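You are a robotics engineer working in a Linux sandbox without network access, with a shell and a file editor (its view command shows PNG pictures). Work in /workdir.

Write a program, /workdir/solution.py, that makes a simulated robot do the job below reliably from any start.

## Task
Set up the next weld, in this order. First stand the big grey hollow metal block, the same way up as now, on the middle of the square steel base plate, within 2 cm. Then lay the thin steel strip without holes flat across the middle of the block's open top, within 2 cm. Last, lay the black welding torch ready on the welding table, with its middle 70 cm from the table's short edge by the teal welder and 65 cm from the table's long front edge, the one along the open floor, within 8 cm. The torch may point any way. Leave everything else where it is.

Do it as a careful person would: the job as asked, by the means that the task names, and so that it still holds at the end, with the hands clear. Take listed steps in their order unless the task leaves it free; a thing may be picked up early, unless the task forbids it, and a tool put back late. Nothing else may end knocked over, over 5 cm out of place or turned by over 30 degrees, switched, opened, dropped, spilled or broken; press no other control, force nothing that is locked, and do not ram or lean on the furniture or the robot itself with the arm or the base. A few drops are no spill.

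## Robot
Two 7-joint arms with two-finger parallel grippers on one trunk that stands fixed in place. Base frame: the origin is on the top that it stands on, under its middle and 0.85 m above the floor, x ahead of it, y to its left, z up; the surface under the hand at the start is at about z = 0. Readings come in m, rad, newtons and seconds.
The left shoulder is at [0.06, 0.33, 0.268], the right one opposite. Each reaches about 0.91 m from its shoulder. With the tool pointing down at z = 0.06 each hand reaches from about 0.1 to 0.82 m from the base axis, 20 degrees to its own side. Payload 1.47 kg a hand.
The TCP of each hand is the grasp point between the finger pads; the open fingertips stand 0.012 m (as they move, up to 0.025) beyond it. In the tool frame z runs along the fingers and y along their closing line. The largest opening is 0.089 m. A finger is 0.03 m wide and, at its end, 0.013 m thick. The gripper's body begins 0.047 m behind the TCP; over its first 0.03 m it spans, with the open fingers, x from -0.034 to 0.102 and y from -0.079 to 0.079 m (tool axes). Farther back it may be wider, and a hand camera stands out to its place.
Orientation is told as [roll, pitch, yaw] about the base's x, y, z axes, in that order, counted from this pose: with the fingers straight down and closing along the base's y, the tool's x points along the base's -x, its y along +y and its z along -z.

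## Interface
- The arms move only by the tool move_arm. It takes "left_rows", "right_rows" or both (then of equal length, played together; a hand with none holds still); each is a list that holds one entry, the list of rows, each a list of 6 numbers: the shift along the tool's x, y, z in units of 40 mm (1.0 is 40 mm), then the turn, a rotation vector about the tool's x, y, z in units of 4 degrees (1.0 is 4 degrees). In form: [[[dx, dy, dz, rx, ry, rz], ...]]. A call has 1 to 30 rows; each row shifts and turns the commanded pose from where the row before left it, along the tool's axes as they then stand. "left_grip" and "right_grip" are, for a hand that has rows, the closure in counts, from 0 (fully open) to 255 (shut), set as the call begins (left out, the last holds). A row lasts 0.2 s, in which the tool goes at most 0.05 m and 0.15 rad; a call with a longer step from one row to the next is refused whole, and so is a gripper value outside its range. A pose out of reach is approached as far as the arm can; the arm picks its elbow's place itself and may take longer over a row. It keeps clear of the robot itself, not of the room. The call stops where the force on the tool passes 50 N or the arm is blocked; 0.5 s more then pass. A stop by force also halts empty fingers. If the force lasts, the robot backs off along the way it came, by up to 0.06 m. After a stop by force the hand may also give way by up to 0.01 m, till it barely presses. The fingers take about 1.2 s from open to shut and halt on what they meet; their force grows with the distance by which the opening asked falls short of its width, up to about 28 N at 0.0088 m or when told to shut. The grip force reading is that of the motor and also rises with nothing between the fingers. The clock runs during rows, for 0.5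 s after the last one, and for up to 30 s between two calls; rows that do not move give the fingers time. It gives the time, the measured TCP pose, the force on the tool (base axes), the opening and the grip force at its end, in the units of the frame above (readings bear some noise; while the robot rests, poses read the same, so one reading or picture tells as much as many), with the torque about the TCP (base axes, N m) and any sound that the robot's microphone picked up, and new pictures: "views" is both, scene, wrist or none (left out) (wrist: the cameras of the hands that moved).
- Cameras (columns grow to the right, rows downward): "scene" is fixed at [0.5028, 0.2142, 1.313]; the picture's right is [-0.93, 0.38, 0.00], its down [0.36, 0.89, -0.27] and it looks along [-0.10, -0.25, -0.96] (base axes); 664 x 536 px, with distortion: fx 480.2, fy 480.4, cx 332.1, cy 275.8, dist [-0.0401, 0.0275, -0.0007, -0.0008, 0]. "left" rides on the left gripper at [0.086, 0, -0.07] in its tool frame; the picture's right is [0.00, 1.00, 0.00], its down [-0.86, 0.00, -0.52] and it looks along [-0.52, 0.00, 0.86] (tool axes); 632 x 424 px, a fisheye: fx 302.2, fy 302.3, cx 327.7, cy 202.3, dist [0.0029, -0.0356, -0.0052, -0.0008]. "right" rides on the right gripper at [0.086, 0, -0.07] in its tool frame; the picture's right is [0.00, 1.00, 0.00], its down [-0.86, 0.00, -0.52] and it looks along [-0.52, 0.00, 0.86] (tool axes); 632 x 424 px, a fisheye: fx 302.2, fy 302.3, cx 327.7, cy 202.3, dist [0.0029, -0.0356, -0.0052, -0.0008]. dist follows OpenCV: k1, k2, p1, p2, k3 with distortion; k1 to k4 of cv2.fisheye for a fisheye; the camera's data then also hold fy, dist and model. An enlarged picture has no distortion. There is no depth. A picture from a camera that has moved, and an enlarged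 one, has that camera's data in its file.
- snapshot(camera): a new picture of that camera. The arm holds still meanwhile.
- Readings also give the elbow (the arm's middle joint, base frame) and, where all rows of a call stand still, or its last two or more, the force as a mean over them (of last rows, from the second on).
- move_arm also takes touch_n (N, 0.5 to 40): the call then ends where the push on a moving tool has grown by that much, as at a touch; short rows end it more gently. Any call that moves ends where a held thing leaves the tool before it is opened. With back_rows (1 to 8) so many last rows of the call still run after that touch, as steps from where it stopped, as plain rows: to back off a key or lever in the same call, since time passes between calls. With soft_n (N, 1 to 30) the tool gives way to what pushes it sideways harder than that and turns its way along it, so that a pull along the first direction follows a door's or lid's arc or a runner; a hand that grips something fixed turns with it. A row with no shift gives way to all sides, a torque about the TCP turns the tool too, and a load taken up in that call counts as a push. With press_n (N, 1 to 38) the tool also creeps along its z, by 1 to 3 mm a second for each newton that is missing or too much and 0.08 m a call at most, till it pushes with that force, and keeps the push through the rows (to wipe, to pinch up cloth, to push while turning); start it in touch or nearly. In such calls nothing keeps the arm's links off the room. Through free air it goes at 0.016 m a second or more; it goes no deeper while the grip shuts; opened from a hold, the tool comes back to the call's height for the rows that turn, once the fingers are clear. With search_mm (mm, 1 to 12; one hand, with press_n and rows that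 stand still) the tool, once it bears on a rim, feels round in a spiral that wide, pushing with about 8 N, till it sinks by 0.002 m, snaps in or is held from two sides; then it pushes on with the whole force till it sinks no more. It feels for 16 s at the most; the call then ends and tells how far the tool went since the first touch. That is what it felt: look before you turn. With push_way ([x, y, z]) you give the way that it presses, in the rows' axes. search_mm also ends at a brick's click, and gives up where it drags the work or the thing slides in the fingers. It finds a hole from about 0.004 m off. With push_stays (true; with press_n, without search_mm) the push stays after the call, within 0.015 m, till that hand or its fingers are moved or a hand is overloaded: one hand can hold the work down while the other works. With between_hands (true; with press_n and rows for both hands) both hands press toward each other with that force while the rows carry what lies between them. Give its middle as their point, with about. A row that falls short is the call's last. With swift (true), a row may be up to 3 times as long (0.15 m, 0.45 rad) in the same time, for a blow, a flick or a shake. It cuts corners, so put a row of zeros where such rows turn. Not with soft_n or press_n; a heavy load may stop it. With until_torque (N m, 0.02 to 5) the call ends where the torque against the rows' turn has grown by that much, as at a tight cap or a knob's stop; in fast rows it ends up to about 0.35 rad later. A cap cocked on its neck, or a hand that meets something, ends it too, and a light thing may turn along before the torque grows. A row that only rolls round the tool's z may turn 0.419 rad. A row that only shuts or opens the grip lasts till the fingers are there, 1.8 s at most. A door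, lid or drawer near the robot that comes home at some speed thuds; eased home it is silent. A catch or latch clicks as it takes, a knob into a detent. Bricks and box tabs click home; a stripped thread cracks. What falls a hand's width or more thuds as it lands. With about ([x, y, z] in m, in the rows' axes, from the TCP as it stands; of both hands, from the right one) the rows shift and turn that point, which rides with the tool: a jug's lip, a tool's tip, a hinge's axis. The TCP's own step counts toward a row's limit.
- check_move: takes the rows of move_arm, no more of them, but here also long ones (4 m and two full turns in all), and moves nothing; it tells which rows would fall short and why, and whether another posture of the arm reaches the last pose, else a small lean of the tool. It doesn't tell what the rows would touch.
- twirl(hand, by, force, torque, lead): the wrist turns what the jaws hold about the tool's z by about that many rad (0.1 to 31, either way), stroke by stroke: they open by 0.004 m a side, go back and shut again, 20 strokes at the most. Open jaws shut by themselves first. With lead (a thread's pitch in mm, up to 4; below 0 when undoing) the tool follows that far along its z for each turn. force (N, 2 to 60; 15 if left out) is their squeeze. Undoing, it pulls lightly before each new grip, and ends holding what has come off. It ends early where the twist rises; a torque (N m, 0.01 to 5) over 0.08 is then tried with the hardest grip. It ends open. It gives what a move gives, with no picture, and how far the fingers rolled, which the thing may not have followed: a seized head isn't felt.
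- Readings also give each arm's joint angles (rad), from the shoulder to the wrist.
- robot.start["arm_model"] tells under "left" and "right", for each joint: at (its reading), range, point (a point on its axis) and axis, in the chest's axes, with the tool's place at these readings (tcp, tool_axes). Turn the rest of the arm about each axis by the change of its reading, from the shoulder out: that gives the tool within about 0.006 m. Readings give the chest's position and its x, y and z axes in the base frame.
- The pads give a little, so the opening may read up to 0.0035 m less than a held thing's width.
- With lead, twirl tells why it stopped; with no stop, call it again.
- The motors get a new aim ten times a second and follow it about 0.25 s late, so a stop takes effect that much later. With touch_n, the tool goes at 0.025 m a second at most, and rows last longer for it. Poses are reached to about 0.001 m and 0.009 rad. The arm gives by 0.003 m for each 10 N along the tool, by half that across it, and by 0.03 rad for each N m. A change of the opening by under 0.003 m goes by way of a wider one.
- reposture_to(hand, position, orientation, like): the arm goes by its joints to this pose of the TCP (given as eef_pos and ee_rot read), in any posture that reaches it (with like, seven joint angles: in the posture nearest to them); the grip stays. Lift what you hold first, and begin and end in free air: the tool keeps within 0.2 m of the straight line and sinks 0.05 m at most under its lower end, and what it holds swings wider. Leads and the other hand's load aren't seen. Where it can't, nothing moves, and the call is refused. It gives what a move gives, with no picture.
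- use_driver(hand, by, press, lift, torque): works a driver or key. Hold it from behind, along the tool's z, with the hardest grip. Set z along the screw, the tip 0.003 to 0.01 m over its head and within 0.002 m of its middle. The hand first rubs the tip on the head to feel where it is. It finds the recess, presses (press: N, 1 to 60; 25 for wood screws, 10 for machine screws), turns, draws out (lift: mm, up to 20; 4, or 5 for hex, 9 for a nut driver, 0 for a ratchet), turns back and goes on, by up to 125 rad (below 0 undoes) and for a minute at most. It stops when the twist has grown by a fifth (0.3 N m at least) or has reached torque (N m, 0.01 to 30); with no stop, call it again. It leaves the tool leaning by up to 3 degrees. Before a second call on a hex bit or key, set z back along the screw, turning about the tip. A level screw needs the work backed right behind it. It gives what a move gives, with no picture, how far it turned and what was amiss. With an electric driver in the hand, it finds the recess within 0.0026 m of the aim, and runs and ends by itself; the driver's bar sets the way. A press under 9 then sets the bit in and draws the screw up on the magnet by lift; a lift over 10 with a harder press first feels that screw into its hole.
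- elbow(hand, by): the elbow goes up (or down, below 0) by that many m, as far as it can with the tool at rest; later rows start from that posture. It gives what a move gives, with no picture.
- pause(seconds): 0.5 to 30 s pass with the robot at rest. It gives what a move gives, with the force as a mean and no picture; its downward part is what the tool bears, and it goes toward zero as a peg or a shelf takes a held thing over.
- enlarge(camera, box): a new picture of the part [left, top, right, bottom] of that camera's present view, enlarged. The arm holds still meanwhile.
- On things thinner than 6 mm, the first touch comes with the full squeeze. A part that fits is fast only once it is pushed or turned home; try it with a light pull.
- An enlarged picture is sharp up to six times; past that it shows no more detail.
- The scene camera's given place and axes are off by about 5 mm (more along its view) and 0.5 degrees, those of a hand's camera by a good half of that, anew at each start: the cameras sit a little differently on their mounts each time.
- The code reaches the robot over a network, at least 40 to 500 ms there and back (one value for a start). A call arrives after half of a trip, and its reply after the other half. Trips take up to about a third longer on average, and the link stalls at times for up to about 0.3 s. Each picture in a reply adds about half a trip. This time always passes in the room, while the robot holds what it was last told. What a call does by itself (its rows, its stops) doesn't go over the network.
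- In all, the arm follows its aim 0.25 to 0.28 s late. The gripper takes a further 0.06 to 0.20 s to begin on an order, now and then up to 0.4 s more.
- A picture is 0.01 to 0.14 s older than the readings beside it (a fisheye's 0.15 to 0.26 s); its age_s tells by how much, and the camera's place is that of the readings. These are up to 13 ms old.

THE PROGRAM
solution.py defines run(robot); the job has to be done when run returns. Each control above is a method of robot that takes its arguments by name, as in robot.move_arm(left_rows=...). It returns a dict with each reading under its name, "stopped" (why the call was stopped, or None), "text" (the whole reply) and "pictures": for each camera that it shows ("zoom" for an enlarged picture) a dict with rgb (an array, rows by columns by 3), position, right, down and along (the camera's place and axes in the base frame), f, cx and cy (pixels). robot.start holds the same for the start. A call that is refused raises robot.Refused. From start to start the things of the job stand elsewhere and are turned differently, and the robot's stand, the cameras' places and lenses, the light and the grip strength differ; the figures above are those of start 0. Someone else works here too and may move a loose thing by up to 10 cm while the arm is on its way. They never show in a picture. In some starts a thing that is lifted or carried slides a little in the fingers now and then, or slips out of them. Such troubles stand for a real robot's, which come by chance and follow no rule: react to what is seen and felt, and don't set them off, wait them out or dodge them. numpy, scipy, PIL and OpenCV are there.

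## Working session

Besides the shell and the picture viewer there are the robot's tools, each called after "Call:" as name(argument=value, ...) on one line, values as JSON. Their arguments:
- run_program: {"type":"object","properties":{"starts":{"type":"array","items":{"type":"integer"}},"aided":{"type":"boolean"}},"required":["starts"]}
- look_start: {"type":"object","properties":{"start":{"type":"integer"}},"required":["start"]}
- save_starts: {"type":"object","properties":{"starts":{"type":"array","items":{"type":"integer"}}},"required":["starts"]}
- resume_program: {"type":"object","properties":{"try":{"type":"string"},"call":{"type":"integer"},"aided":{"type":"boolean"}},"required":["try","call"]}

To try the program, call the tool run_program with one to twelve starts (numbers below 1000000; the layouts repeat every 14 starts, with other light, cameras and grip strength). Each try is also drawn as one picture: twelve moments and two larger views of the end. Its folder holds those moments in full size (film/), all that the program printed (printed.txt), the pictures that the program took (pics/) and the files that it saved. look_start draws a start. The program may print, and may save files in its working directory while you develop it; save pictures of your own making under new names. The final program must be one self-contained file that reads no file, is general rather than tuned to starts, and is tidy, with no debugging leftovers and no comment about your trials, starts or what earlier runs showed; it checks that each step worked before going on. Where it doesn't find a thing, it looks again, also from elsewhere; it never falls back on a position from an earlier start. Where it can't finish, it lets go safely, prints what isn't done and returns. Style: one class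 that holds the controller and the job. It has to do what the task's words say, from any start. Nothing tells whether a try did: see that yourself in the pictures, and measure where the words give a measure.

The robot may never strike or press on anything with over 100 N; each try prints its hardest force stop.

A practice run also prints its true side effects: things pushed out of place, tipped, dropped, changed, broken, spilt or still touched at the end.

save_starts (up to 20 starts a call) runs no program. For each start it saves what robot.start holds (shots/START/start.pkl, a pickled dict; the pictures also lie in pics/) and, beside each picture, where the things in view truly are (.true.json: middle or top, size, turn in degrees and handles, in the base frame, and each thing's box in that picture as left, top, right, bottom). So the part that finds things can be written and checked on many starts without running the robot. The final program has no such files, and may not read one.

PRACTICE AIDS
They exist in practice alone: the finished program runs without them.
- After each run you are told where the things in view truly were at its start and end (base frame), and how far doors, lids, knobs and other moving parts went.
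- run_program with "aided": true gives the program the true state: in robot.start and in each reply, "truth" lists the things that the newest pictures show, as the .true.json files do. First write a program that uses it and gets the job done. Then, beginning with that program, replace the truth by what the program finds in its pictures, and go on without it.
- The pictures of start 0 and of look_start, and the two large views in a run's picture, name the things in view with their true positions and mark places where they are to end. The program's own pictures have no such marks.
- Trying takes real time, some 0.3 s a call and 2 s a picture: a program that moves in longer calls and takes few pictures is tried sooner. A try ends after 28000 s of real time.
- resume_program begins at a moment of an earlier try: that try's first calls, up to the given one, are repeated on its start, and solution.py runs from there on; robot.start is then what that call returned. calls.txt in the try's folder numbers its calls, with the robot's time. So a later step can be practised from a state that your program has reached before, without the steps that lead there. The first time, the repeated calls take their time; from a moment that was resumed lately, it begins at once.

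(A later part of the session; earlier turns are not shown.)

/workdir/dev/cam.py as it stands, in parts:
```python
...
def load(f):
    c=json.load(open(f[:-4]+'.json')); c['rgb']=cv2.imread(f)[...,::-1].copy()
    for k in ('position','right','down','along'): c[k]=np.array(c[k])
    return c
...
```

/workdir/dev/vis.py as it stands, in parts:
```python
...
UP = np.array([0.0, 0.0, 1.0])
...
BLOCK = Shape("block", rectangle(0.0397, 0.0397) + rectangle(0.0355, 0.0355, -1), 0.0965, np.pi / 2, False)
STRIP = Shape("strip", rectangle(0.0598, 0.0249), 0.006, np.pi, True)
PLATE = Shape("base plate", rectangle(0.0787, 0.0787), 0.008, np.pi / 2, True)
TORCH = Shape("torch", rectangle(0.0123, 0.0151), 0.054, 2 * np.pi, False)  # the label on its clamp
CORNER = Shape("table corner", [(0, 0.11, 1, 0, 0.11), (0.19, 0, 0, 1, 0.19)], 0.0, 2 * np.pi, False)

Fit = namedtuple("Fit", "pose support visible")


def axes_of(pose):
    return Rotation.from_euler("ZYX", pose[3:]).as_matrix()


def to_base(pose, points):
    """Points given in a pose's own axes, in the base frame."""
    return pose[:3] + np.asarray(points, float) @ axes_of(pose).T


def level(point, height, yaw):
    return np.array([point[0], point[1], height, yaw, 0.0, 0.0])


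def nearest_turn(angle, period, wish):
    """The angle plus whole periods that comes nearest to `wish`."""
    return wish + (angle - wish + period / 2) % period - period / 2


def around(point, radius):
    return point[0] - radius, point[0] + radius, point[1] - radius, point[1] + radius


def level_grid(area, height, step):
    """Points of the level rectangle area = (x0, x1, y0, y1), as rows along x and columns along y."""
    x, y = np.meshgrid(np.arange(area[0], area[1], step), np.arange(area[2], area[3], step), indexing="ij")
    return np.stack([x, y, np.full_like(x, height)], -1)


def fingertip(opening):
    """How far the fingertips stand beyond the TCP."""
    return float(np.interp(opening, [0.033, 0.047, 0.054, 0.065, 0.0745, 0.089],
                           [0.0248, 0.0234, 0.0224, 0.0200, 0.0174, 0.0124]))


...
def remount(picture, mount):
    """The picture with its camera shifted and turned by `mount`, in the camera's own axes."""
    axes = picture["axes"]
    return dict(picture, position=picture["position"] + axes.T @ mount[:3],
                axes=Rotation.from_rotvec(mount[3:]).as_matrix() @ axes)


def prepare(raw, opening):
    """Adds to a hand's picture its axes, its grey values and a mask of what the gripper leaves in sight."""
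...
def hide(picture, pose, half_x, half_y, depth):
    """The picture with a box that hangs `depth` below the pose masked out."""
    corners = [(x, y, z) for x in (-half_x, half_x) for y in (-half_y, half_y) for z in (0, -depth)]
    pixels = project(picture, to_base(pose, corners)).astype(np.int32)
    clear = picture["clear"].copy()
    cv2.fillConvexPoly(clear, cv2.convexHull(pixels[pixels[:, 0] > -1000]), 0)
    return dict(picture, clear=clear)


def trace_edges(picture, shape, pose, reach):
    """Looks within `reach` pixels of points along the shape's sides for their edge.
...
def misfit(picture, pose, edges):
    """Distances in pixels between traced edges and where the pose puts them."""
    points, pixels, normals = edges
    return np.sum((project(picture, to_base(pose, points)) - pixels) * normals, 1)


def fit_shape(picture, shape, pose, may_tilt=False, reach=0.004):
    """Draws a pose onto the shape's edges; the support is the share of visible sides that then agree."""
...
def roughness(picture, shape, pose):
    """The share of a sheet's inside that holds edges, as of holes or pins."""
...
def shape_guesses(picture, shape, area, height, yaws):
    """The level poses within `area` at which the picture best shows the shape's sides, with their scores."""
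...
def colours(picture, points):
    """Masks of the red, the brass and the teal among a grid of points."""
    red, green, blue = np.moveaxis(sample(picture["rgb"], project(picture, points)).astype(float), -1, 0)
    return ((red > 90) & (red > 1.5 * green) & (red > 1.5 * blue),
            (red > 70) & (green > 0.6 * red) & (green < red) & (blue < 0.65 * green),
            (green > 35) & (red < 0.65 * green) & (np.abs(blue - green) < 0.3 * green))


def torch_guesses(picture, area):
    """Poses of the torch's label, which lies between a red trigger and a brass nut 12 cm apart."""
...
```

```bash
cd /workdir/dev; cat >> vis.py <<'E'


def recognise(picture, shape, area, height, last=None):
    """The pose of the thing if the picture shows it within `area` at about that height, else None."""
    if shape is TORCH:
        hints = torch_guesses(picture, area) + ([] if last is None else [last])
        searches = [(around(hint, 0.018), hint[3] + np.radians(np.arange(-16, 17, 4))) for hint in hints]
    else:
        searches = [(area, np.arange(0, shape.period, np.radians(4)))]
    for area, yaws in searches:
        for guess, score in shape_guesses(picture, shape, area, height, yaws):
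            pose, support, visible = fit_shape(picture, shape, guess, may_tilt=shape in (BLOCK, STRIP))
            if score < 0.35 * visible or support < 0.82 or visible < 0.5:
                continue
            if shape.plain and roughness(picture, shape, pose) > 0.06:
                continue
            if np.hypot(*pose[4:]) < np.radians(4):
                pose = fit_shape(picture, shape, level(pose, *pose[2:4])).pose
            if shape is TORCH:
                sight = pose[:3] - picture["position"]
                pose[:3] += sight * (shape.top - pose[2]) / sight[2]
            return pose
    return None


def recognise_corner(picture):
    """The table's corner by the teal welder, with x away from its front edge and y away from its short edge."""
    without_holes = cv2.morphologyEx(picture["grey"], cv2.MORPH_OPEN, np.ones((19, 19)))
    picture = dict(picture, grey=without_holes)
    for guess, score in shape_guesses(picture, CORNER, CORNER_AREA, 0, np.radians(np.arange(-24, 25, 4))):
        pose, support, visible = fit_shape(picture, CORNER, guess, reach=0.015)
        _, _, teal = colours(picture, to_base(pose, level_grid((0, 1, -0.6, 0), 0, 0.01)))
        if score > 0.3 and support > 0.8 and visible > 0.6 and teal.mean() > 0.03:
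            return pose
    return None


def fit_mount(shape, sightings):
    """The shift and turn of a camera on its mount that best reconcile its sightings of one thing at rest.

    Also gives the mean misfit of the worst sighting, in pixels."""
    traces = [(picture, trace_edges(picture, shape, fit_shape(picture, shape, pose).pose, 3.0)[0])
              for picture, pose in sightings]
    last = sightings[-1][1]

    def misfits(guess):
        pose = level(last[:2] + guess[6:8], shape.top, last[3] + guess[8])
        return [misfit(remount(picture, guess[:6]), pose, edges) for picture, edges in traces]

    def errors(guess):
        return np.concatenate([*(0.15 * part for part in misfits(guess)), guess[:6] / MOUNT_PLAY])

    best = least_squares(errors, np.zeros(9), x_scale=0.003).x
    return best[:6], max(np.abs(part).mean() for part in misfits(best))
E
python - <<'E'
s=open('vis.py').read()
s=s.replace('''Fit = namedtuple("Fit", "pose support visible")
''','''Fit = namedtuple("Fit", "pose support visible")

CORNER_AREA = (-0.35, 0.15, -1.05, -0.45)  # x0, x1, y0, y1
MOUNT_PLAY = np.array([0.004, 0.004, 0.008, 0.005, 0.005, 0.005])  # how far a camera may sit off, m and rad
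''')
open('vis.py','w').write(s)
E
cat > job.py <<'E'


# How a hand takes a thing. point: the TCP in the thing's axes. turn, period: the hand's possible yaws
# from the thing's. closure: the grip on the way in. width: the opening that a good hold reads.
Grasp = namedtuple("Grasp", "hand point turn period closure width")
GRASPS = {BLOCK.name: Grasp("left", (0, 0, -0.032), 0, np.pi / 2, 0, 0.080),
          STRIP.name: Grasp("left", (0, 0, 0.017), 0, np.pi, 70, 0.050),
          TORCH.name: Grasp("right", (0, -0.043, -0.020), np.pi / 2, np.pi, 60, 0.037)}

TORCH_GOAL = (0.65, 0.70, 0)  # from the table's front edge and from its short edge
TORCH_MIDDLE = (0.035, -0.065, 0)  # from its label, along and across the barrel
TORCH_TIP = (0.27, -0.045, 0)

SIDE = {"left": 1, "right": -1}
SHOULDER = {"left": np.array([0.06, 0.33]), "right": np.array([0.06, -0.33])}
WORK_AREA = {"left": (0.05, 0.8, -0.25, 0.7), "right": (0.1, 0.85, -0.7, 0.25)}
INNER_REACH = 0.22  # nearer to its shoulder a hand cannot point straight down
TRAVEL_HEIGHT = 0.18
LOOK_HEIGHT = 0.13  # of the TCP over a thing's top
HOVER_HEIGHT = 0.045
ATTEMPTS = 6


def viewpoints(*places):
    return [level((x, y), 0.32, np.radians(yaw)) for x, y, yaw in places]


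LOOKOUTS = {"left": viewpoints((0.38, 0.08, 90), (0.38, 0.33, 90), (0.32, -0.05, 90), (0.50, 0.12, 180),
                               (0.50, 0.40, 180), (0.55, 0.22, 90), (0.34, 0.52, 120), (0.32, 0.22, 180)),
            "right": viewpoints((0.48, -0.24, -100), (0.48, -0.02, -100), (0.48, -0.38, -180),
                                (0.48, -0.12, -180), (0.36, -0.40, -100))}
CORNER_LOOKOUTS = viewpoints((0.22, -0.62, -135), (0.28, -0.55, -110), (0.30, -0.62, -170), (0.36, -0.48, -100))
PARKED = {"left": viewpoints((0.34, 0.50, 120))[0], "right": CORNER_LOOKOUTS[0]}


def tool_axes(pose):
    return axes_of(pose) @ np.diag([-1.0, 1.0, -1.0])


def shifted(pose, shift):
    return pose + np.pad(np.asarray(shift, float), (0, 3))


def relative(pose, point, turn):
    """The pose at `point` in the given pose's axes, turned about its z."""
    yaw, pitch, roll = Rotation.from_matrix(axes_of(pose) @ axes_of(level((0, 0), 0, turn))).as_euler("ZYX")
    return np.array([*to_base(pose, point), nearest_turn(yaw, 2 * np.pi, pose[3] + turn), pitch, roll])


def distance(a, b):
    return float(np.hypot(a[0] - b[0], a[1] - b[1]))


def heading(start, end):
    return float(np.arctan2(end[1] - start[1], end[0] - start[0]))


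def direction(angle):
    return np.array([np.cos(angle), np.sin(angle), 0.0])


def easy_yaw(hand, point):
    """A yaw at which the wrist's last joint is far from its limits."""
    return heading(SHOULDER[hand], point) + np.radians(120 if hand == "left" else -150)


def grasp_pose(shape, pose, yaw=None):
    """The hand's pose on a thing, with its yaw as near as may be to the given or an easy one."""
    grasp = GRASPS[shape.name]
    wish = easy_yaw(grasp.hand, pose) if yaw is None else yaw
    return relative(pose, grasp.point, nearest_turn(pose[3] + grasp.turn, grasp.period, wish) - pose[3])


class WeldSetup:
    """Drives the two arms through the three steps of the job."""

    def __init__(self, robot):
        self.robot = robot
        self.state = dict(robot.start)
        self.aim = {hand: self.measured(hand, 0.0) for hand in SIDE}
        self.mount = {hand: np.zeros(6) for hand in SIDE}
        self.held = {hand: None for hand in SIDE}
        self.places = {}

    # Motion

    def measured(self, hand, near_yaw):
        roll, pitch, yaw = self.state[f"{hand}_ee_rot"]
        return np.array([*self.state[f"{hand}_eef_pos"], nearest_turn(yaw, 2 * np.pi, near_yaw), pitch, roll])

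    def opening(self, hand):
        return self.state[f"{hand}_gripper_width"]

    def send(self, hand, rows, **options):
        self.state.update(self.robot.move_arm(**{f"{hand}_rows": [rows]}, **options))
        return not self.state["stopped"]

    def grip(self, hand, closure):
        self.send(hand, [[0.0] * 6], **{f"{hand}_grip": closure})

    def move(self, hand, goal, step=0.04, **options):
        """Moves a hand in a straight line; tells whether it got there without being stopped."""
        start = self.aim[hand]
        count = int(max(np.linalg.norm(goal[:3] - start[:3]) / step, np.linalg.norm(goal[3:] - start[3:]) / 0.11)) + 1
        poses = np.linspace(start, goal, count + 1)
        rows = [[*(tool_axes(a).T @ (b - a)[:3] / 0.04),
                 *(Rotation.from_matrix(tool_axes(a).T @ tool_axes(b)).as_rotvec() / np.radians(4))]
                for a, b in zip(poses, poses[1:])]
        rows = np.array(rows + ([] if options else [[0.0] * 6] * 2)).tolist()
        unstopped = all(self.send(hand, rows[first:first + 30], **options) for first in range(0, len(rows), 30))
        reached = self.measured(hand, (start[3] + goal[3]) / 2)
        arrived = unstopped and np.linalg.norm(reached[:3] - goal[:3]) < 0.015
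        # Rows count from the commanded pose, which the reading only scatters around.
        self.aim[hand] = (goal + reached) / 2 if arrived else reached
        return arrived

    def touch(self, hand, goal, force):
        """Moves slowly toward the goal; tells whether the hand met something on the way."""
        return not self.move(hand, goal, 0.004, touch_n=force)

    def rise(self, hand, height):
        if self.aim[hand][2] < height - 0.005:
            self.move(hand, shifted(self.aim[hand], UP * (height - self.aim[hand][2])), 0.025)

    def cross(self, hand, goal, step=0.04):
        """Moves a hand to the goal, round its own shoulder where that is in the way."""
        line = np.linspace(self.aim[hand], goal, 21)
        radii = [distance(pose, SHOULDER[hand]) for pose in line]
        nearest = int(np.argmin(radii))
        if 0 < nearest < 20 and radii[nearest] < INNER_REACH:
            detour = shifted(line[nearest], (INNER_REACH + 0.04 - radii[nearest])
                             * direction(heading(SHOULDER[hand], line[nearest])))
            if not self.move(hand, detour, step):
                return False
        return self.move(hand, goal, step)

    def travel(self, hand, goal):
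        """Takes an empty hand to the goal, over everything on the table."""
        if distance(self.aim[hand], goal) > 0.02 or abs(self.aim[hand][3] - goal[3]) > 0.3:
            self.rise(hand, TRAVEL_HEIGHT)
            if goal[2] < TRAVEL_HEIGHT and not self.cross(hand, shifted(goal, UP * (TRAVEL_HEIGHT - goal[2]))):
                return False
        return self.cross(hand, goal)

    def straighten(self, hand, goal):
        """Takes a hand to a pose high up, with the elbow in line between shoulder and hand."""
        self.rise(hand, 0.24)
        way = heading(SHOULDER[hand], goal)
        posture = [-SIDE[hand] * way, -0.5, 0.0, 2.2, 0.0, 1.4, SIDE[hand] * (goal[3] - way) - np.pi]
        try:
            self.state.update(self.robot.reposture_to(
                hand=hand, position=goal[:3].tolist(), like=[float(angle) for angle in posture],
                orientation=[0.0, 0.0, float(nearest_turn(goal[3], 2 * np.pi, 0))]))
            self.aim[hand] = self.measured(hand, goal[3])
        except self.robot.Refused:
            self.travel(hand, goal)

    # Seeing

    def look(self, hand):
        raw = self.robot.snapshot(camera=hand)["pictures"][hand]
        return remount(prepare(raw, self.opening(hand)), self.mount[hand])

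    def spot(self, picture, shape, area):
        """Looks for a thing in a picture, at the heights where it may be, and notes its place."""
        last, block = self.places.get(shape.name), self.places.get(BLOCK.name)
        if shape is PLATE and block is not None:
            picture = hide(picture, block, 0.044, 0.044, BLOCK.top)
        heights = [shape.top] if last is None else [last[2], shape.top]
        if shape is STRIP and last is not None:
            heights.append(block[2] + STRIP.top)
        for number, height in enumerate(heights):
            if all(abs(height - tried) > 0.004 for tried in heights[:number]):
                pose = recognise(picture, shape, area, height, last)
                if pose is not None:
                    self.places[shape.name] = pose
                    return pose
        return None

    def overlook(self, hand, shape):
        """The pose from which a hand sees a thing from close above."""
        pose = self.places[shape.name]
        pose = level(pose, pose[2], pose[3])
        view = grasp_pose(BLOCK if shape is PLATE else shape, pose)
        view[2] = max(pose[2] + LOOK_HEIGHT, TRAVEL_HEIGHT)
        shortfall = max(0.0, INNER_REACH + 0.01 - distance(view, SHOULDER[hand]))
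        return shifted(view, shortfall * direction(heading(SHOULDER[hand], view)))

    def inspect(self, hand, shape):
        """Measures a thing from close above its last known place, following it if it has moved."""
        for _ in range(4):
            expected = self.places[shape.name]
            self.travel(hand, self.overlook(hand, shape))
            pose = self.spot(self.look(hand), shape, around(expected, 0.13))
            if pose is None or distance(pose, expected) < 0.03:
                return pose
        return None

    def find(self, hand, shape):
        """Finds a thing where it was last seen or else from one lookout after another."""
        pose = self.inspect(hand, shape) if shape.name in self.places else None
        for lookout in LOOKOUTS[hand]:
            if pose is None:
                self.travel(hand, lookout)
                if self.spot(self.look(hand), shape, WORK_AREA[hand]) is not None:
                    pose = self.inspect(hand, shape)
        if pose is None:
            raise RuntimeError(f"the {shape.name} is nowhere to be seen")
        return pose

    def calibrate(self, hand, shape):
        """Learns how a hand's camera sits on its mount, from three views of a thing on the table."""
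        for _ in range(ATTEMPTS):
            pose = self.find(hand, shape)
            view = self.overlook(hand, shape)
            sightings = []
            for goal in (view, view + (0, 0, 0, np.pi / 2, 0, 0), level(view, shape.top + 0.06, view[3])):
                self.travel(hand, goal)
                picture = self.look(hand)
                seen = self.spot(picture, shape, around(pose, 0.025))
                if seen is None:
                    break
                seen[3] = nearest_turn(seen[3], shape.period, pose[3])
                sightings.append((picture, seen))
            else:
                mount, error = fit_mount(shape, sightings)
                if error < 1.5:
                    self.mount[hand] = mount
                    return
        raise RuntimeError(f"the views of the {shape.name} do not agree")

    def find_torch_goal(self):
        """Measures the torch's goal from the table's edges, from two lookouts that agree."""
        goals = []
        for lookout in CORNER_LOOKOUTS:
            self.travel("right", lookout)
            corner = recognise_corner(self.look("right"))
            if corner is not None:
                goal = to_base(corner, TORCH_GOAL)
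                for other in goals:
                    if distance(goal, other) < 0.025:
                        return (goal + other) / 2
                goals.append(goal)
        raise RuntimeError("the table's edges are not to be made out")

    # Handling

    def holds(self, shape):
        grasp = GRASPS[shape.name]
        return abs(self.opening(grasp.hand) - grasp.width) < 0.006

    def let_go(self, hand, closure=0):
        self.grip(hand, closure)
        self.held[hand] = None
        self.rise(hand, max(TRAVEL_HEIGHT, self.aim[hand][2] + 0.05))

    def home_in(self, shape):
        """Brings the open hand right over a thing; gives its pose as last seen from there, or None."""
        grasp = GRASPS[shape.name]
        self.grip(grasp.hand, grasp.closure)
        for _ in range(4):
            expected = self.places[shape.name]
            goal = grasp_pose(shape, expected)
            if not self.travel(grasp.hand, relative(goal, UP * (HOVER_HEIGHT - grasp.point[2]), 0)):
                return None
            pose = self.spot(self.look(grasp.hand), shape, around(expected, 0.02))
            if pose is None:
                return None
            if distance(pose, expected) < 0.002 and abs(nearest_turn(pose[3] - expected[3], shape.period, 0)) < 0.03:
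                return pose
        return None

    def pick(self, shape):
        """Takes a thing where it was last seen; tells whether the hand has it."""
        grasp, pose = GRASPS[shape.name], self.home_in(shape)
        if pose is None:
            return False
        hand, goal = grasp.hand, grasp_pose(shape, pose, self.aim[grasp.hand][3])
        if shape is STRIP:
            # The fingertips feel for what the strip lies on, then back off, as they reach farther when they shut.
            touched = self.touch(hand, relative(goal, -0.007 * UP, 0), 3)
            blocked = self.aim[hand][2] > goal[2] + 0.001
            if touched and not blocked:
                self.move(hand, relative(self.aim[hand], 0.003 * UP, 0))
        else:
            blocked = self.touch(hand, goal, 5)
        if not blocked:
            self.grip(hand, 255)
            if self.holds(shape):
                self.held[hand] = shape
                return True
        self.let_go(hand, grasp.closure)
        return False

    def set_down(self, hand, lowest):
        """Lowers what a hand holds till it rests, and lets go; keeps hold if it finds no rest down to `lowest`."""
        shape = self.held[hand]
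        goal = shifted(self.aim[hand], UP * (lowest - self.aim[hand][2]))
        if self.holds(shape) and not self.touch(hand, goal, {BLOCK.name: 7, STRIP.name: 3, TORCH.name: 12}[shape.name]):
            return False
        self.let_go(hand, min(GRASPS[shape.name].closure, 60))
        return True

    def transfer(self, shape, target, clearance):
        """Picks a thing up and puts it at the target pose, carrying it `clearance` higher than that."""
        if not self.pick(shape):
            return
        hand, source = GRASPS[shape.name].hand, self.aim[GRASPS[shape.name].hand]
        turn = nearest_turn(target[3] - self.places[shape.name][3], shape.period, 0)
        goal = grasp_pose(shape, target, source[3] + turn)
        height = max(goal[2], source[2]) + clearance
        carried = (self.move(hand, level(source, height, source[3]), 0.015) and self.holds(shape)
                   and self.cross(hand, level(goal, height, goal[3]), 0.025))
        if not self.holds(shape):
            self.note_below(shape)
            self.let_go(hand, GRASPS[shape.name].closure)
        elif carried and self.set_down(hand, goal[2] - 0.012):
            self.places[shape.name] = target.copy()
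        else:
            self.move(hand, level(self.aim[hand], height, self.aim[hand][3]), 0.015)
            self.cross(hand, level(source, height, source[3]), 0.025)
            self.note_below(shape)
            self.set_down(hand, -0.05)

    def note_below(self, shape):
        """Expects a thing on the table under the hand that held it."""
        grasp = GRASPS[shape.name]
        last, now = self.places[shape.name], self.aim[grasp.hand]
        self.places[shape.name] = level(last[:3] + now[:3] - grasp_pose(shape, last)[:3], shape.top, last[3])

    def drag_strip(self, obstacle, room):
        """Pulls the strip, with shut fingers on its top, till it lies `room` from an obstacle."""
        strip = self.places[STRIP.name]
        way = heading(obstacle, strip)
        yaw = nearest_turn(way + np.pi / 2, np.pi, easy_yaw("left", strip))
        contact = np.array([*(strip[:3] + 0.008 * direction(way)), yaw, 0, np.radians(26) * np.sin(yaw - way)])
        contact = relative(contact, fingertip(0) * UP, 0)
        self.grip("left", 255)
        if self.travel("left", relative(contact, 0.2 * UP, 0)) and self.move("left", relative(contact, 0.04 * UP, 0)):
            seen = self.spot(self.look("left"), STRIP, around(strip, 0.13))
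            if seen is None or distance(seen, strip) < 0.012:
                touched = self.touch("left", relative(contact, -0.008 * UP, 0), 4)
                if touched and self.aim["left"][2] < contact[2] + 0.008:
                    pull = (room - distance(strip, obstacle)) * direction(way)
                    self.move("left", shifted(self.aim["left"], pull), 0.008, press_n=10,
                              push_way=(tool_axes(contact).T @ -UP).tolist())
                    self.places[STRIP.name] = shifted(strip, pull)
        self.move("left", relative(self.aim["left"], 0.15 * UP, 0))
        self.grip("left", 0)

    def strip_obstacle(self):
        """What keeps the hand from coming straight down on the strip, and the room it needs from that."""
        strip, block = self.places[STRIP.name], self.places[BLOCK.name]
        if distance(strip, SHOULDER["left"]) < INNER_REACH:
            return SHOULDER["left"], INNER_REACH + 0.06
        if distance(strip, (0, 0)) < 0.14:
            return (0, 0), 0.2
        hand = grasp_pose(STRIP, strip)
        rim = to_base(block, level_grid((-0.04, 0.041, -0.04, 0.041), 0, 0.02).reshape(-1, 3))
        x, y, _ = ((rim - hand[:3]) @ tool_axes(hand)).T
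        if strip[2] < block[2] - 0.03 and np.any((x > -0.07) & (x < 0.135) & (np.abs(y) < 0.09)):
            return block, 0.21
        return None

    # The job

    def stand_block(self):
        self.calibrate("left", BLOCK)
        for _ in range(ATTEMPTS):
            block, plate = self.find("left", BLOCK), self.find("left", PLATE)
            if distance(block, plate) < 0.008 and not block[4:].any():
                return
            self.transfer(BLOCK, level(plate, PLATE.top + BLOCK.top, plate[3]), 0.022)
        raise RuntimeError("the block does not get onto the middle of the plate")

    def lay_strip(self):
        for _ in range(ATTEMPTS + 2):
            strip, block = self.find("left", STRIP), self.places[BLOCK.name]
            if distance(strip, block) < 0.01 and abs(strip[2] - block[2] - STRIP.top) < 0.008 and not strip[4:].any():
                return
            obstacle = self.strip_obstacle()
            if obstacle:
                self.drag_strip(*obstacle)
            else:
                yaw = nearest_turn(block[3], BLOCK.period, easy_yaw("left", block))
                self.transfer(STRIP, level(block, block[2] + STRIP.top, yaw), 0.025)
        raise RuntimeError("the strip does not get onto the middle of the block")

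    def lay_torch(self):
        self.travel("left", PARKED["left"])
        goal = self.find_torch_goal()
        self.calibrate("right", TORCH)
        for _ in range(ATTEMPTS):
            torch = self.find("right", TORCH)
            if distance(to_base(torch, TORCH_MIDDLE), goal) < 0.025:
                return
            targets = [relative(level(goal, TORCH.top, torch[3] + turn), np.negative(TORCH_MIDDLE), 0)
                       for turn in np.radians([0, 15, -15, 30, -30, 45])]
            rooms = [min(0.12, distance(to_base(target, TORCH_TIP), self.places[BLOCK.name])) for target in targets]
            self.transfer(TORCH, targets[int(np.argmax(rooms))], 0.025)
        raise RuntimeError("the torch does not get to its place")

    def withdraw(self):
        """Sets down whatever is still held and takes both hands away."""
        for hand in SIDE:
            if self.held[hand]:
                self.set_down(hand, -0.05)
            self.travel(hand, PARKED[hand])

    def run(self):
        steps = [("stand the block on the base plate", self.stand_block),
                 ("lay the strip across the block", self.lay_strip),
                 ("lay the torch ready", self.lay_torch)]
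        try:
            self.straighten("right", PARKED["right"])
            self.straighten("left", LOOKOUTS["left"][0])
            while steps:
                steps[0][1]()
                print(f"Done: {steps.pop(0)[0]}.")
        except (RuntimeError, self.robot.Refused) as trouble:
            print(f"Not done: {'; '.join(name for name, _ in steps)} ({trouble}).")
        self.withdraw()


def run(robot):
    WeldSetup(robot).run()
E
cat > tail.py <<'E'


# ---- development logging
import time as _time, pickle as _pickle
_plain_run = run
def run(robot):
    np.set_printoptions(precision=4, suppress=True, linewidth=200)
    out = open('log.txt', 'w'); T = {}; n = [0]
    NAMES = {'block': 'hollow metal block', 'strip': 'steel test strip', 'base plate': 'steel base plate', 'torch': 'welding torch'}
    def log(*a): print(*a, file=out, flush=True)
    def short(t): return (t['centre'], t['yaw'], t['tilt'])
    def note(r):
        for t in r.get('truth') or []:
            if t['name'] in NAMES.values():
                if t['name'] not in T or short(T[t['name']]) != short(t): log('      TRUTH', t['name'], *short(t))
                T[t['name']] = t
    class P:
        start = robot.start; Refused = robot.Refused
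        def __getattr__(s, name):
            def f(**k):
                n[0] += 1
                try: r = getattr(robot, name)(**k)
                except robot.Refused as e: log(n[0], name, 'REFUSED', e); raise
                if name in ('move_arm', 'reposture_to'):
                    h = k.get('hand') or ('left' if 'left_rows' in k else 'right')
                    o = {a: b for a, b in k.items() if 'rows' not in a and a not in ('like', 'position', 'orientation', 'push_way', 'hand')}
                    log(n[0], f"t={r['t']:.1f}", h[0], len(k.get(h + '_rows', [[]])[0]), o or '', r[h + '_eef_pos'], np.degrees(r[h + '_ee_rot']).round(1), 'F', r.get(h + '_mean force', r[h + '_contact_force']), 'T', r[h + '_torque'], 'w', r[h + '_gripper_width'], 'q', np.round(r[h + '_joint angles'], 1), r['stopped'] or '', *[l for l in r['text'].split('\n') if 'sound' in l.lower() or 'heard' in l.lower()])
                else: log(n[0], name)
                note(r); return r
            return f
    note(robot.start)
    W = WeldSetup
    def wrap(name, show=None):
        g = getattr(W, name)
        def f(self, *a, **k):
            if not show: log('>>', name, *[getattr(x, 'name', x) for x in a])
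            t0 = _time.process_time(); r = g(self, *a, **k)
            if show: show(self, a, r, _time.process_time() - t0)
            return r
        setattr(W, name, f)
    def spot(self, a, r, dt):
        t = T.get(NAMES[a[1].name]); e = ''
        if r is not None and t:
            c = to_base(r, (0.0307, -0.0907, 0)) if a[1] is TORCH else r
            e = ('err', ((c[:2] - t['centre'][:2]) * 1000).round(1))
        log('   spot', a[1].name, None if r is None else np.r_[r[:3], np.degrees(r[3:]).round(1)], *e, f'{dt:.1f}s')
    wrap('spot', spot)
    wrap('calibrate', lambda self, a, r, dt: log('   mount', self.mount[a[0]] * 1000))
    wrap('find_torch_goal', lambda self, a, r, dt: log('   goal', r))
    for name in ('find', 'pick', 'set_down', 'drag_strip', 'let_go'): wrap(name)
    G = globals()
    for name in ('fit_mount', 'recognise_corner'):
        def mk(g, name):
            def f(*a):
                r = g(*a); log('  ', name, r); return r
            return f
        G[name] = mk(G[name], name)
    _plain_run(P())
E
cat > /workdir/dev/build.sh <<'E'
#!/bin/bash
cd /workdir/dev
if [ "$1" = final ]; then cat vis.py job.py > ../solution.py; else cat vis.py job.py $1 tail.py > ../solution.py; fi
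python -c "import ast;ast.parse(open('../solution.py').read())"
E
chmod +x build.sh; ./build.sh
cat > t4.py <<'E'
import pickle
from vis import *
np.set_printoptions(precision=1,suppress=True,linewidth=200)
for s in (1,7,8,5,9,12):
    for d in pickle.load(open(f'../runs/009_start{s}/data.pkl','rb'))[:2]:
        p=prepare(d['pictures'][d['hand']],0.089)
        c=np.array([t for t in d['truth'] if t['name']=='welding table tool side'][0]['top'][:2])+(0,0.32)
        r=recognise_corner(p)
        print(s,d['tag'],None if r is None else (to_base(r,(0.65,0.7,0))[:2]-c)*1000)
E
python t4.py
```

```text
1 corner [ 0.9 -2.1]
1 corner2 [ 8.3 -4.6]
7 corner [14.9 -0.6]
7 corner2 None
8 corner None
8 corner2 [13.5  0.7]
5 corner None
5 corner2 [ 9.7 -5.9]
9 corner [ 0.1 -5.2]
9 corner2 None
12 corner [14.4 -0.3]
12 corner2 [14.6 -7. ]
```

Call:
run_program(starts=[0,7,10], aided=true)

```text
start 0: the program crashed; ended at 36 s after 19 calls; force stops 0; side effects: none; picture: runs/010_start0/film.png
truly, at the start (base frame, m): hollow metal block middle [0.42, 0.03, 0.048], turned -90.0 degrees; base plate top top [0.594, 0.292, 0.008], turned -90.0 degrees; steel test strip middle [0.203, 0.144, 0.003], turned -90.0 degrees; welding torch middle [0.549, -0.333, 0.027], turned -30.0 degrees; welding table tool side top [0.57, -0.39, 0.0], turned -90.0 degrees; steel base plate middle [0.594, 0.292, 0.004], turned -90.0 degrees; knurled fixture pin middle [0.55, 0.4, 0.009], turned -19.0 degrees; flat fixture stop middle [0.55, 0.427, 0.006], turned -90.0 degrees; knurled fixture pin middle [0.55, 0.45, 0.009], turned -90.0 degrees; knurled fixture pin middle [0.7, 0.25, 0.009], turned 55.0 degrees; knurled fixture pin middle [0.7, 0.3, 0.009], turned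 -16.0 degrees; knurled fixture pin middle [0.65, 0.4, 0.009], turned 18.0 degrees; flat fixture stop middle [0.7, 0.277, 0.006], turned -90.0 degrees; gas nozzle middle [0.513, -0.128, 0.027], turned -30.0 degrees; flat fixture stop middle [0.65, 0.427, 0.006], turned -90.0 degrees; knurled fixture pin middle [0.65, 0.45, 0.009], turned -53.0 degrees
truly, at the end (base frame, m): hollow metal block middle [0.42, 0.03, 0.048], turned -90.0 degrees; base plate top top [0.594, 0.292, 0.008], turned -90.0 degrees; steel test strip middle [0.203, 0.144, 0.003], turned -90.0 degrees; welding torch middle [0.549, -0.333, 0.027], turned -30.0 degrees; welding table tool side top [0.57, -0.39, 0.0], turned -90.0 degrees; steel base plate middle [0.594, 0.292, 0.004], turned -90.0 degrees; knurled fixture pin middle [0.7, 0.3, 0.009], turned -16.0 degrees; knurled fixture pin middle [0.7, 0.25, 0.009], turned 55.0 degrees; knurled fixture pin middle [0.55, 0.4, 0.009], turned -19.0 degrees; flat fixture stop middle [0.7, 0.277, 0.006], turned -90.0 degrees; knurled fixture pin middle [0.65, 0.4, 0.009], turned 18.0 degrees; flat fixture stop middle [0.55, 0.427, 0.006], turned -90.0 degrees; flat fixture stop middle [0.65, 0.427, 0.006], turned -90.0 degrees; knurled fixture pin middle [0.55, 0.45, 0.009], turned -90.0 degrees; knurled fixture pin middle [0.65, 0.45, 0.009], turned -53.0 degrees; torch trigger middle [0.439, -0.435, 0.053], slid to -0.0 (shut 0.0, open 0.003)
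truly, parts that move: torch trigger slides from 0 (shut) to 3 (open) mm: -0 at the start, -0 to -0 on the way, -0 at the end
Traceback (most recent call last):
  File "solution.py", line 777, in run
    _plain_run(P())
    ~~~~~~~~~~^^^^^
  File "solution.py", line 719, in run
    WeldSetup(robot).run()
    ~~~~~~~~~~~~~~~~~~~~^^
  File "solution.py", line 711, in run
    steps[0][1]()
    ~~~~~~~~~~~^^
  File "solution.py", line 663, in stand_block
    block, plate = self.find("left", BLOCK), self.find("left", PLATE)
                                             ~~~~~~~~~^^^^^^^^^^^^^^^
  File "solution.py", line 756, in f
    t0 = _time.process_time(); r = g(self, *a, **k)
                                   ~^^^^^^^^^^^^^^^
  File "solution.py", line 499, in find
    pose = self.inspect(hand, shape)
  File "solution.py", line 487, in inspect
    pose = self.spot(self.look(hand), shape, around(expected, 0.13))
  File "solution.py", line 756, in f
    t0 = _time.process_time(); r = g(self, *a, **k)
                                   ~^^^^^^^^^^^^^^^
  File "solution.py", line 461, in spot
    picture = hide(picture, block, 0.044, 0.044, BLOCK.top)
  File "solution.py", line 117, in hide
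    cv2.fillConvexPoly(clear, cv2.convexHull(pixels[pixels[:, 0] > -1000]), 0)
    ~~~~~~~~~~~~~~~~~~^^^^^^^^^^^^^^^^^^^^^^^^^^^^^^^^^^^^^^^^^^^^^^^^^^^^^^^^
cv2.error: OpenCV(4.12.0) /io/opencv/modules/imgproc/src/drawing.cpp:2404: error: (-215:Assertion failed) points.checkVector(2, CV_32S) >= 0 in function 'fillConvexPoly'

start 7: the program crashed; ended at 40 s after 21 calls; force stops 0; side effects: none; picture: runs/010_start7/film.png
truly, at the start (base frame, m): hollow metal block middle [0.42, 0.13, 0.048], turned -90.0 degrees; base plate top top [0.594, 0.392, 0.008], turned -90.0 degrees; steel test strip middle [0.323, 0.451, 0.003], turned -90.0 degrees; welding torch middle [0.549, -0.233, 0.027], turned -30.0 degrees; welding table tool side top [0.57, -0.29, 0.0], turned -90.0 degrees; gas nozzle middle [0.513, -0.028, 0.027], turned -30.0 degrees; torch trigger middle [0.439, -0.335, 0.053], slid to -0.0 (shut 0.0, open 0.003); steel base plate middle [0.594, 0.392, 0.004], turned -90.0 degrees; knurled fixture pin middle [0.55, 0.5, 0.009], turned -19.0 degrees; flat fixture stop middle [0.55, 0.528, 0.006], turned -90.0 degrees; knurled fixture pin middle [0.55, 0.55, 0.009], turned -90.0 degrees; knurled fixture pin middle [0.7, 0.35, 0.009], turned 55.0 degrees
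truly, at the end (base frame, m): hollow metal block middle [0.42, 0.13, 0.048], turned -90.0 degrees; base plate top top [0.594, 0.392, 0.008], turned -90.0 degrees; steel test strip middle [0.323, 0.451, 0.003], turned -90.0 degrees; welding torch middle [0.549, -0.233, 0.027], turned -30.0 degrees; welding table tool side top [0.57, -0.29, 0.0], turned -90.0 degrees; steel base plate middle [0.594, 0.392, 0.004], turned -90.0 degrees; knurled fixture pin middle [0.7, 0.4, 0.009], turned -16.0 degrees; knurled fixture pin middle [0.7, 0.35, 0.009], turned 55.0 degrees; flat fixture stop middle [0.7, 0.378, 0.006], turned -90.0 degrees; knurled fixture pin middle [0.55, 0.5, 0.009], turned -19.0 degrees; knurled fixture pin middle [0.65, 0.5, 0.009], turned 18.0 degrees; flat fixture stop middle [0.55, 0.528, 0.006], turned -90.0 degrees; flat fixture stop middle [0.65, 0.528, 0.006], turned -90.0 degrees; knurled fixture pin middle [0.55, 0.55, 0.009], turned -90.0 degrees; knurled fixture pin middle [0.65, 0.55, 0.009], turned -53.0 degrees; voltage dial middle [0.438, -0.915, 0.075], turned to 80.0 degrees (shut 0.0, open 240.0)
truly, parts that move: torch trigger slides from 0 (shut) to 3 (open) mm: -0 at the start, -0 to -0 on the way, -0 at the end; voltage dial turns from 0 (shut) to 240 (open) degrees: 80 at the start, 80 to 80 on the way, 80 at the end
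Traceback (most recent call last):
  File "solution.py", line 777, in run
    _plain_run(P())
    ~~~~~~~~~~^^^^^
  File "solution.py", line 719, in run
    WeldSetup(robot).run()
    ~~~~~~~~~~~~~~~~~~~~^^
  File "solution.py", line 711, in run
    steps[0][1]()
    ~~~~~~~~~~~^^
  File "solution.py", line 663, in stand_block
    block, plate = self.find("left", BLOCK), self.find("left", PLATE)
                                             ~~~~~~~~~^^^^^^^^^^^^^^^
  File "solution.py", line 756, in f
    t0 = _time.process_time(); r = g(self, *a, **k)
                                   ~^^^^^^^^^^^^^^^
  File "solution.py", line 499, in find
    pose = self.inspect(hand, shape)
  File "solution.py", line 487, in inspect
    pose = self.spot(self.look(hand), shape, around(expected, 0.13))
  File "solution.py", line 756, in f
    t0 = _time.process_time(); r = g(self, *a, **k)
                                   ~^^^^^^^^^^^^^^^
  File "solution.py", line 461, in spot
    picture = hide(picture, block, 0.044, 0.044, BLOCK.top)
  File "solution.py", line 117, in hide
    cv2.fillConvexPoly(clear, cv2.convexHull(pixels[pixels[:, 0] > -1000]), 0)
    ~~~~~~~~~~~~~~~~~~^^^^^^^^^^^^^^^^^^^^^^^^^^^^^^^^^^^^^^^^^^^^^^^^^^^^^^^^
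cv2.error: OpenCV(4.12.0) /io/opencv/modules/imgproc/src/drawing.cpp:2404: error: (-215:Assertion failed) points.checkVector(2, CV_32S) >= 0 in function 'fillConvexPoly'

start 10: the program crashed; ended at 32 s after 19 calls; force stops 0; side effects: none; picture: runs/010_start10/film.png
truly, at the start (base frame, m): hollow metal block middle [0.37, 0.08, 0.048], turned -90.0 degrees; base plate top top [0.544, 0.342, 0.008], turned -90.0 degrees; steel test strip middle [0.199, 0.331, 0.003], turned -90.0 degrees; welding torch middle [0.499, -0.283, 0.027], turned -30.0 degrees; welding table tool side top [0.52, -0.34, 0.0], turned -90.0 degrees; gas nozzle middle [0.463, -0.078, 0.027], turned -30.0 degrees; steel base plate middle [0.544, 0.342, 0.004], turned -90.0 degrees; torch trigger middle [0.389, -0.385, 0.053], slid to -0.0 (shut 0.0, open 0.003); knurled fixture pin middle [0.5, 0.45, 0.009], turned -19.0 degrees; knurled fixture pin middle [0.65, 0.3, 0.009], turned 55.0 degrees; flat fixture stop middle [0.65, 0.328, 0.006], turned -90.0 degrees; flat fixture stop middle [0.5, 0.478, 0.006], turned -90.0 degrees; knurled fixture pin middle [0.65, 0.35, 0.009], turned -16.0 degrees; knurled fixture pin middle [0.5, 0.5, 0.009], turned -90.0 degrees; knurled fixture pin middle [0.6, 0.45, 0.009], turned 18.0 degrees; anti-spatter spray bottle trigger middle [0.835, -0.261, 0.18], turned to -0.0 degrees (shut 0.0, open 20.0)
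truly, at the end (base frame, m): hollow metal block middle [0.37, 0.08, 0.048], turned -90.0 degrees; base plate top top [0.544, 0.342, 0.008], turned -90.0 degrees; steel test strip middle [0.199, 0.331, 0.003], turned -90.0 degrees; welding torch middle [0.499, -0.283, 0.027], turned -30.0 degrees; welding table tool side top [0.52, -0.34, 0.0], turned -90.0 degrees; steel base plate middle [0.544, 0.342, 0.004], turned -90.0 degrees; knurled fixture pin middle [0.65, 0.35, 0.009], turned -16.0 degrees; knurled fixture pin middle [0.65, 0.3, 0.009], turned 55.0 degrees; knurled fixture pin middle [0.5, 0.45, 0.009], turned -19.0 degrees; flat fixture stop middle [0.65, 0.328, 0.006], turned -90.0 degrees; knurled fixture pin middle [0.6, 0.45, 0.009], turned 18.0 degrees; flat fixture stop middle [0.5, 0.478, 0.006], turned -90.0 degrees; flat fixture stop middle [0.6, 0.478, 0.006], turned -90.0 degrees; knurled fixture pin middle [0.5, 0.5, 0.009], turned -90.0 degrees; knurled fixture pin middle [0.6, 0.5, 0.009], turned -53.0 degrees; torch trigger middle [0.389, -0.385, 0.053], slid to -0.0 (shut 0.0, open 0.003)
truly, parts that move: torch trigger slides from 0 (shut) to 3 (open) mm: -0 at the start, -0 to -0 on the way, -0 at the end; anti-spatter spray bottle trigger turns from 0 (shut) to 20 (open) degrees: -0 at the start, -0 to -0 on the way, -0 at the end
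Traceback (most recent call last):
  File "solution.py", line 777, in run
    _plain_run(P())
    ~~~~~~~~~~^^^^^
  File "solution.py", line 719, in run
    WeldSetup(robot).run()
    ~~~~~~~~~~~~~~~~~~~~^^
  File "solution.py", line 711, in run
    steps[0][1]()
    ~~~~~~~~~~~^^
  File "solution.py", line 663, in stand_block
    block, plate = self.find("left", BLOCK), self.find("left", PLATE)
                                             ~~~~~~~~~^^^^^^^^^^^^^^^
  File "solution.py", line 756, in f
    t0 = _time.process_time(); r = g(self, *a, **k)
                                   ~^^^^^^^^^^^^^^^
  File "solution.py", line 499, in find
    pose = self.inspect(hand, shape)
  File "solution.py", line 487, in inspect
    pose = self.spot(self.look(hand), shape, around(expected, 0.13))
  File "solution.py", line 756, in f
    t0 = _time.process_time(); r = g(self, *a, **k)
                                   ~^^^^^^^^^^^^^^^
  File "solution.py", line 461, in spot
    picture = hide(picture, block, 0.044, 0.044, BLOCK.top)
  File "solution.py", line 117, in hide
    cv2.fillConvexPoly(clear, cv2.convexHull(pixels[pixels[:, 0] > -1000]), 0)
    ~~~~~~~~~~~~~~~~~~^^^^^^^^^^^^^^^^^^^^^^^^^^^^^^^^^^^^^^^^^^^^^^^^^^^^^^^^
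cv2.error: OpenCV(4.12.0) /io/opencv/modules/imgproc/src/drawing.cpp:2404: error: (-215:Assertion failed) points.checkVector(2, CV_32S) >= 0 in function 'fillConvexPoly'
```

```bash
cd /workdir/dev; python - <<'E'
s=open('vis.py').read()
s=s.replace('''    clear = picture["clear"].copy()
    cv2.fillConvexPoly(clear, cv2.convexHull(pixels[pixels[:, 0] > -1000]), 0)
''','''    pixels, clear = pixels[pixels[:, 0] > -1000], picture["clear"].copy()
    if len(pixels):
        cv2.fillConvexPoly(clear, cv2.convexHull(pixels), 0)
''')
open('vis.py','w').write(s)
E
./build.sh; cut -c1-220 ../runs/010_start7/log.txt; wc -l ../solution.py
```

```text
      TRUTH hollow metal block [0.42, 0.13, 0.048] -90.0 0
      TRUTH steel test strip [0.323, 0.451, 0.003] -90.0 0
      TRUTH welding torch [0.549, -0.233, 0.027] -30.0 90
      TRUTH steel base plate [0.594, 0.392, 0.004] -90.0 0
1 t=3.5 r 0  [0.221, -0.6201, 0.3207] [  -0.1   -0.2 -135. ] F [0.4, 0.7, 0.6] T [0.03, -0.01, 0.0] w 0.089 q [-1.  -0.5 -0.   2.2 -0.   1.4 -1.8] 
2 t=6.0 l 0  [0.3798, 0.0793, 0.3199] [ 0.2 -0.1 90.1] F [-0.2, -1.1, 0.4] T [0.01, -0.03, -0.02] w 0.0889 q [ 0.4 -0.2  0.2  2.   0.   1.4 -0.9] 
>> find left block
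3 t=7.3 l 3  [0.3796, 0.0808, 0.3197] [-0.3  0.2 90. ] F [0.29, -0.06, 0.03] T [0.01, 0.01, 0.0] w 0.0889 q [ 0.4 -0.3  0.2  2.   0.1  1.3 -1. ] 
4 snapshot
   spot block [ 0.4246  0.1283  0.0981 90.2     0.      0.    ] err [ 4.6 -1.7] 2.5s
5 t=11.9 l 5  [0.425, 0.1318, 0.2291] [ 0.   0.1 90. ] F [0.59, 0.14, -0.19] T [-0.02, -0.03, -0.04] w 0.0889 q [ 0.4 -0.2  0.1  2.2  0.   1.1 -1.1] 
6 snapshot
   spot block [ 0.4244  0.1285  0.0966 -0.      0.      0.    ] err [ 4.4 -1.5] 0.3s
7 t=13.9 l 3  [0.4245, 0.1287, 0.2266] [ 0.   0.1 90. ] F [0.26, -0.1, -0.17] T [0.0, -0.02, 0.03] w 0.0889 q [ 0.4 -0.2  0.1  2.2  0.   1.1 -1.1] 
8 snapshot
   spot block [ 0.4242  0.1286  0.0966 90.      0.      0.    ] err [ 4.2 -1.4] 0.2s
9 t=18.5 l 17  [0.4244, 0.1271, 0.2266] [  0.1   0.  179.8] F [0.08, -0.4, -0.22] T [0.0, 0.03, 0.01] w 0.0889 q [ 0.3 -0.2  0.2  2.2  0.   1.1  0.5] 
10 snapshot
   spot block [ 0.4227  0.1338  0.0962 89.9     0.      0.    ] err [2.7 3.8] 0.3s
11 t=23.3 l 17  [0.4237, 0.1267, 0.1797] [ 0.1 -0.1 90.1] F [-0.03, 0.24, -0.01] T [0.01, 0.0, 0.0] w 0.0889 q [ 0.4 -0.1  0.1  2.3  0.   0.9 -1.1] 
12 t=24.7 l 3  [0.4242, 0.1281, 0.1564] [ 0.   0.  90.1] F [0.12, -0.04, -0.29] T [0.03, -0.01, -0.01] w 0.0889 q [ 0.4 -0.1  0.1  2.4  0.   0.9 -1.1] 
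13 snapshot
   spot block [ 0.4241  0.1281  0.0966 90.      0.      0.    ] err [ 4.1 -1.9] 0.2s
   fit_mount (array([ 0.0031,  0.0019,  0.001 , -0.0008, -0.0013, -0.0003]), np.float64(0.4447056186941376))
   mount [ 3.0514  1.8876  0.9663 -0.7902 -1.3202 -0.3206]
>> find left block
14 t=26.8 l 4  [0.4243, 0.127, 0.2271] [ 0.   0.  90.1] F [-0.26, 0.1, 0.43] T [-0.01, 0.0, -0.01] w 0.0889 q [ 0.4 -0.2  0.1  2.2  0.   1.1 -1.1] 
15 snapshot
   spot block [ 0.421   0.1304  0.0969 -0.      0.      0.    ] err [1.  0.4] 0.4s
>> find left base plate
16 t=29.2 l 5  [0.3797, 0.0819, 0.3207] [ 0.   0.  90.1] F [-0.29, 0.07, 0.14] T [0.02, 0.02, -0.03] w 0.0889 q [ 0.4 -0.3  0.2  2.   0.1  1.4 -1. ] 
17 snapshot
   spot base plate None 2.4s
18 t=34.4 l 9  [0.3812, 0.3305, 0.3226] [ 0.   0.  90.1] F [0.07, 0.26, -0.08] T [0.0, 0.05, 0.03] w 0.0889 q [ 0.2 -0.6 -0.2  2.3 -0.1  1.4 -1.5] 
19 snapshot
   spot base plate [ 0.5947  0.3935  0.0074 -0.2     0.      0.    ] err [0.7 1.5] 2.4s
20 t=39.4 l 9  [0.5965, 0.3897, 0.1775] [ 0.   0.  90.1] F [0.27, -0.16, -0.16] T [0.02, -0.02, -0.02] w 0.0889 q [ 0.2  0.3 -0.3  1.8  0.1  1.  -1.8] 
21 snapshot
778 ../solution.py
```

Call:
run_program(starts=[7,10], aided=true)

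```text
start 7: the program ran to its end; ended at 193 s after 77 calls; force stops 0; side effects: none; picture: runs/011_start7/film.png
truly, at the start (base frame, m): hollow metal block middle [0.42, 0.13, 0.048], turned -90.0 degrees; base plate top top [0.594, 0.392, 0.008], turned -90.0 degrees; steel test strip middle [0.323, 0.451, 0.003], turned -90.0 degrees; welding torch middle [0.549, -0.233, 0.027], turned -30.0 degrees; welding table tool side top [0.57, -0.29, 0.0], turned -90.0 degrees; gas nozzle middle [0.513, -0.028, 0.027], turned -30.0 degrees; torch trigger middle [0.439, -0.335, 0.053], slid to -0.0 (shut 0.0, open 0.003); steel base plate middle [0.594, 0.392, 0.004], turned -90.0 degrees; knurled fixture pin middle [0.55, 0.5, 0.009], turned -19.0 degrees; flat fixture stop middle [0.55, 0.528, 0.006], turned -90.0 degrees; knurled fixture pin middle [0.55, 0.55, 0.009], turned -90.0 degrees; knurled fixture pin middle [0.7, 0.35, 0.009], turned 55.0 degrees
truly, at the end (base frame, m): hollow metal block middle [0.596, 0.391, 0.056], turned -90.0 degrees; base plate top top [0.594, 0.392, 0.008], turned -90.0 degrees; steel test strip middle [0.596, 0.391, 0.108], turned -89.0 degrees; welding torch middle [0.549, -0.233, 0.027], turned -30.0 degrees; welding table tool side top [0.57, -0.29, 0.0], turned -90.0 degrees; knurled fixture pin middle [0.55, 0.5, 0.009], turned -19.0 degrees; knurled fixture pin middle [0.55, 0.55, 0.009], turned -90.0 degrees; flat fixture stop middle [0.55, 0.528, 0.006], turned -90.0 degrees; steel base plate middle [0.594, 0.392, 0.004], turned -90.0 degrees; knurled fixture pin middle [0.65, 0.5, 0.009], turned 18.0 degrees; voltage dial middle [0.438, -0.915, 0.075], turned to 80.0 degrees (shut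 0.0, open 240.0); knurled fixture pin middle [0.65, 0.55, 0.009], turned -53.0 degrees; flat fixture stop middle [0.65, 0.528, 0.006], turned -90.0 degrees; torch trigger middle [0.439, -0.335, 0.053], slid to -0.0 (shut 0.0, open 0.003)
truly, parts that move: torch trigger slides from 0 (shut) to 3 (open) mm: -0 at the start, -0 to -0 on the way, -0 at the end; voltage dial turns from 0 (shut) to 240 (open) degrees: 80 at the start, 80 to 80 on the way, 80 at the end
Done: stand the block on the base plate.
Not done: lay the strip across the block; lay the torch ready (the strip is nowhere to be seen).

start 10: the program ran to its end; ended at 239 s after 116 calls; force stops 0; side effects: none; picture: runs/011_start10/film.png
truly, at the start (base frame, m): hollow metal block middle [0.37, 0.08, 0.048], turned -90.0 degrees; base plate top top [0.544, 0.342, 0.008], turned -90.0 degrees; steel test strip middle [0.199, 0.331, 0.003], turned -90.0 degrees; welding torch middle [0.499, -0.283, 0.027], turned -30.0 degrees; welding table tool side top [0.52, -0.34, 0.0], turned -90.0 degrees; gas nozzle middle [0.463, -0.078, 0.027], turned -30.0 degrees; steel base plate middle [0.544, 0.342, 0.004], turned -90.0 degrees; torch trigger middle [0.389, -0.385, 0.053], slid to -0.0 (shut 0.0, open 0.003); knurled fixture pin middle [0.5, 0.45, 0.009], turned -19.0 degrees; knurled fixture pin middle [0.65, 0.3, 0.009], turned 55.0 degrees; flat fixture stop middle [0.65, 0.328, 0.006], turned -90.0 degrees; flat fixture stop middle [0.5, 0.478, 0.006], turned -90.0 degrees; knurled fixture pin middle [0.65, 0.35, 0.009], turned -16.0 degrees; knurled fixture pin middle [0.5, 0.5, 0.009], turned -90.0 degrees; knurled fixture pin middle [0.6, 0.45, 0.009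], turned 18.0 degrees; anti-spatter spray bottle trigger middle [0.835, -0.261, 0.18], turned to -0.0 degrees (shut 0.0, open 20.0)
truly, at the end (base frame, m): hollow metal block middle [0.544, 0.342, 0.056], turned -90.0 degrees; steel test strip middle [0.543, 0.343, 0.108], turned -91.0 degrees; welding torch middle [0.549, -0.041, 0.027], turned -27.0 degrees; welding table tool side top [0.52, -0.34, 0.0], turned -90.0 degrees; knurled fixture pin middle [0.5, 0.5, 0.009], turned -90.0 degrees; knurled fixture pin middle [0.5, 0.45, 0.009], turned -19.0 degrees; flat fixture stop middle [0.5, 0.478, 0.006], turned -90.0 degrees; knurled fixture pin middle [0.6, 0.5, 0.009], turned -53.0 degrees; knurled fixture pin middle [0.6, 0.45, 0.009], turned 18.0 degrees; steel base plate middle [0.544, 0.342, 0.004], turned -90.0 degrees; flat fixture stop middle [0.6, 0.478, 0.006], turned -90.0 degrees
truly, parts that move: torch trigger slides from 0 (shut) to 3 (open) mm: -0 at the start, -0 to -0 on the way, -0 at the end; anti-spatter spray bottle trigger turns from 0 (shut) to 20 (open) degrees: -0 at the start, -0 to -0 on the way, -0 at the end
Done: stand the block on the base plate.
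Done: lay the strip across the block.
Done: lay the torch ready.
```

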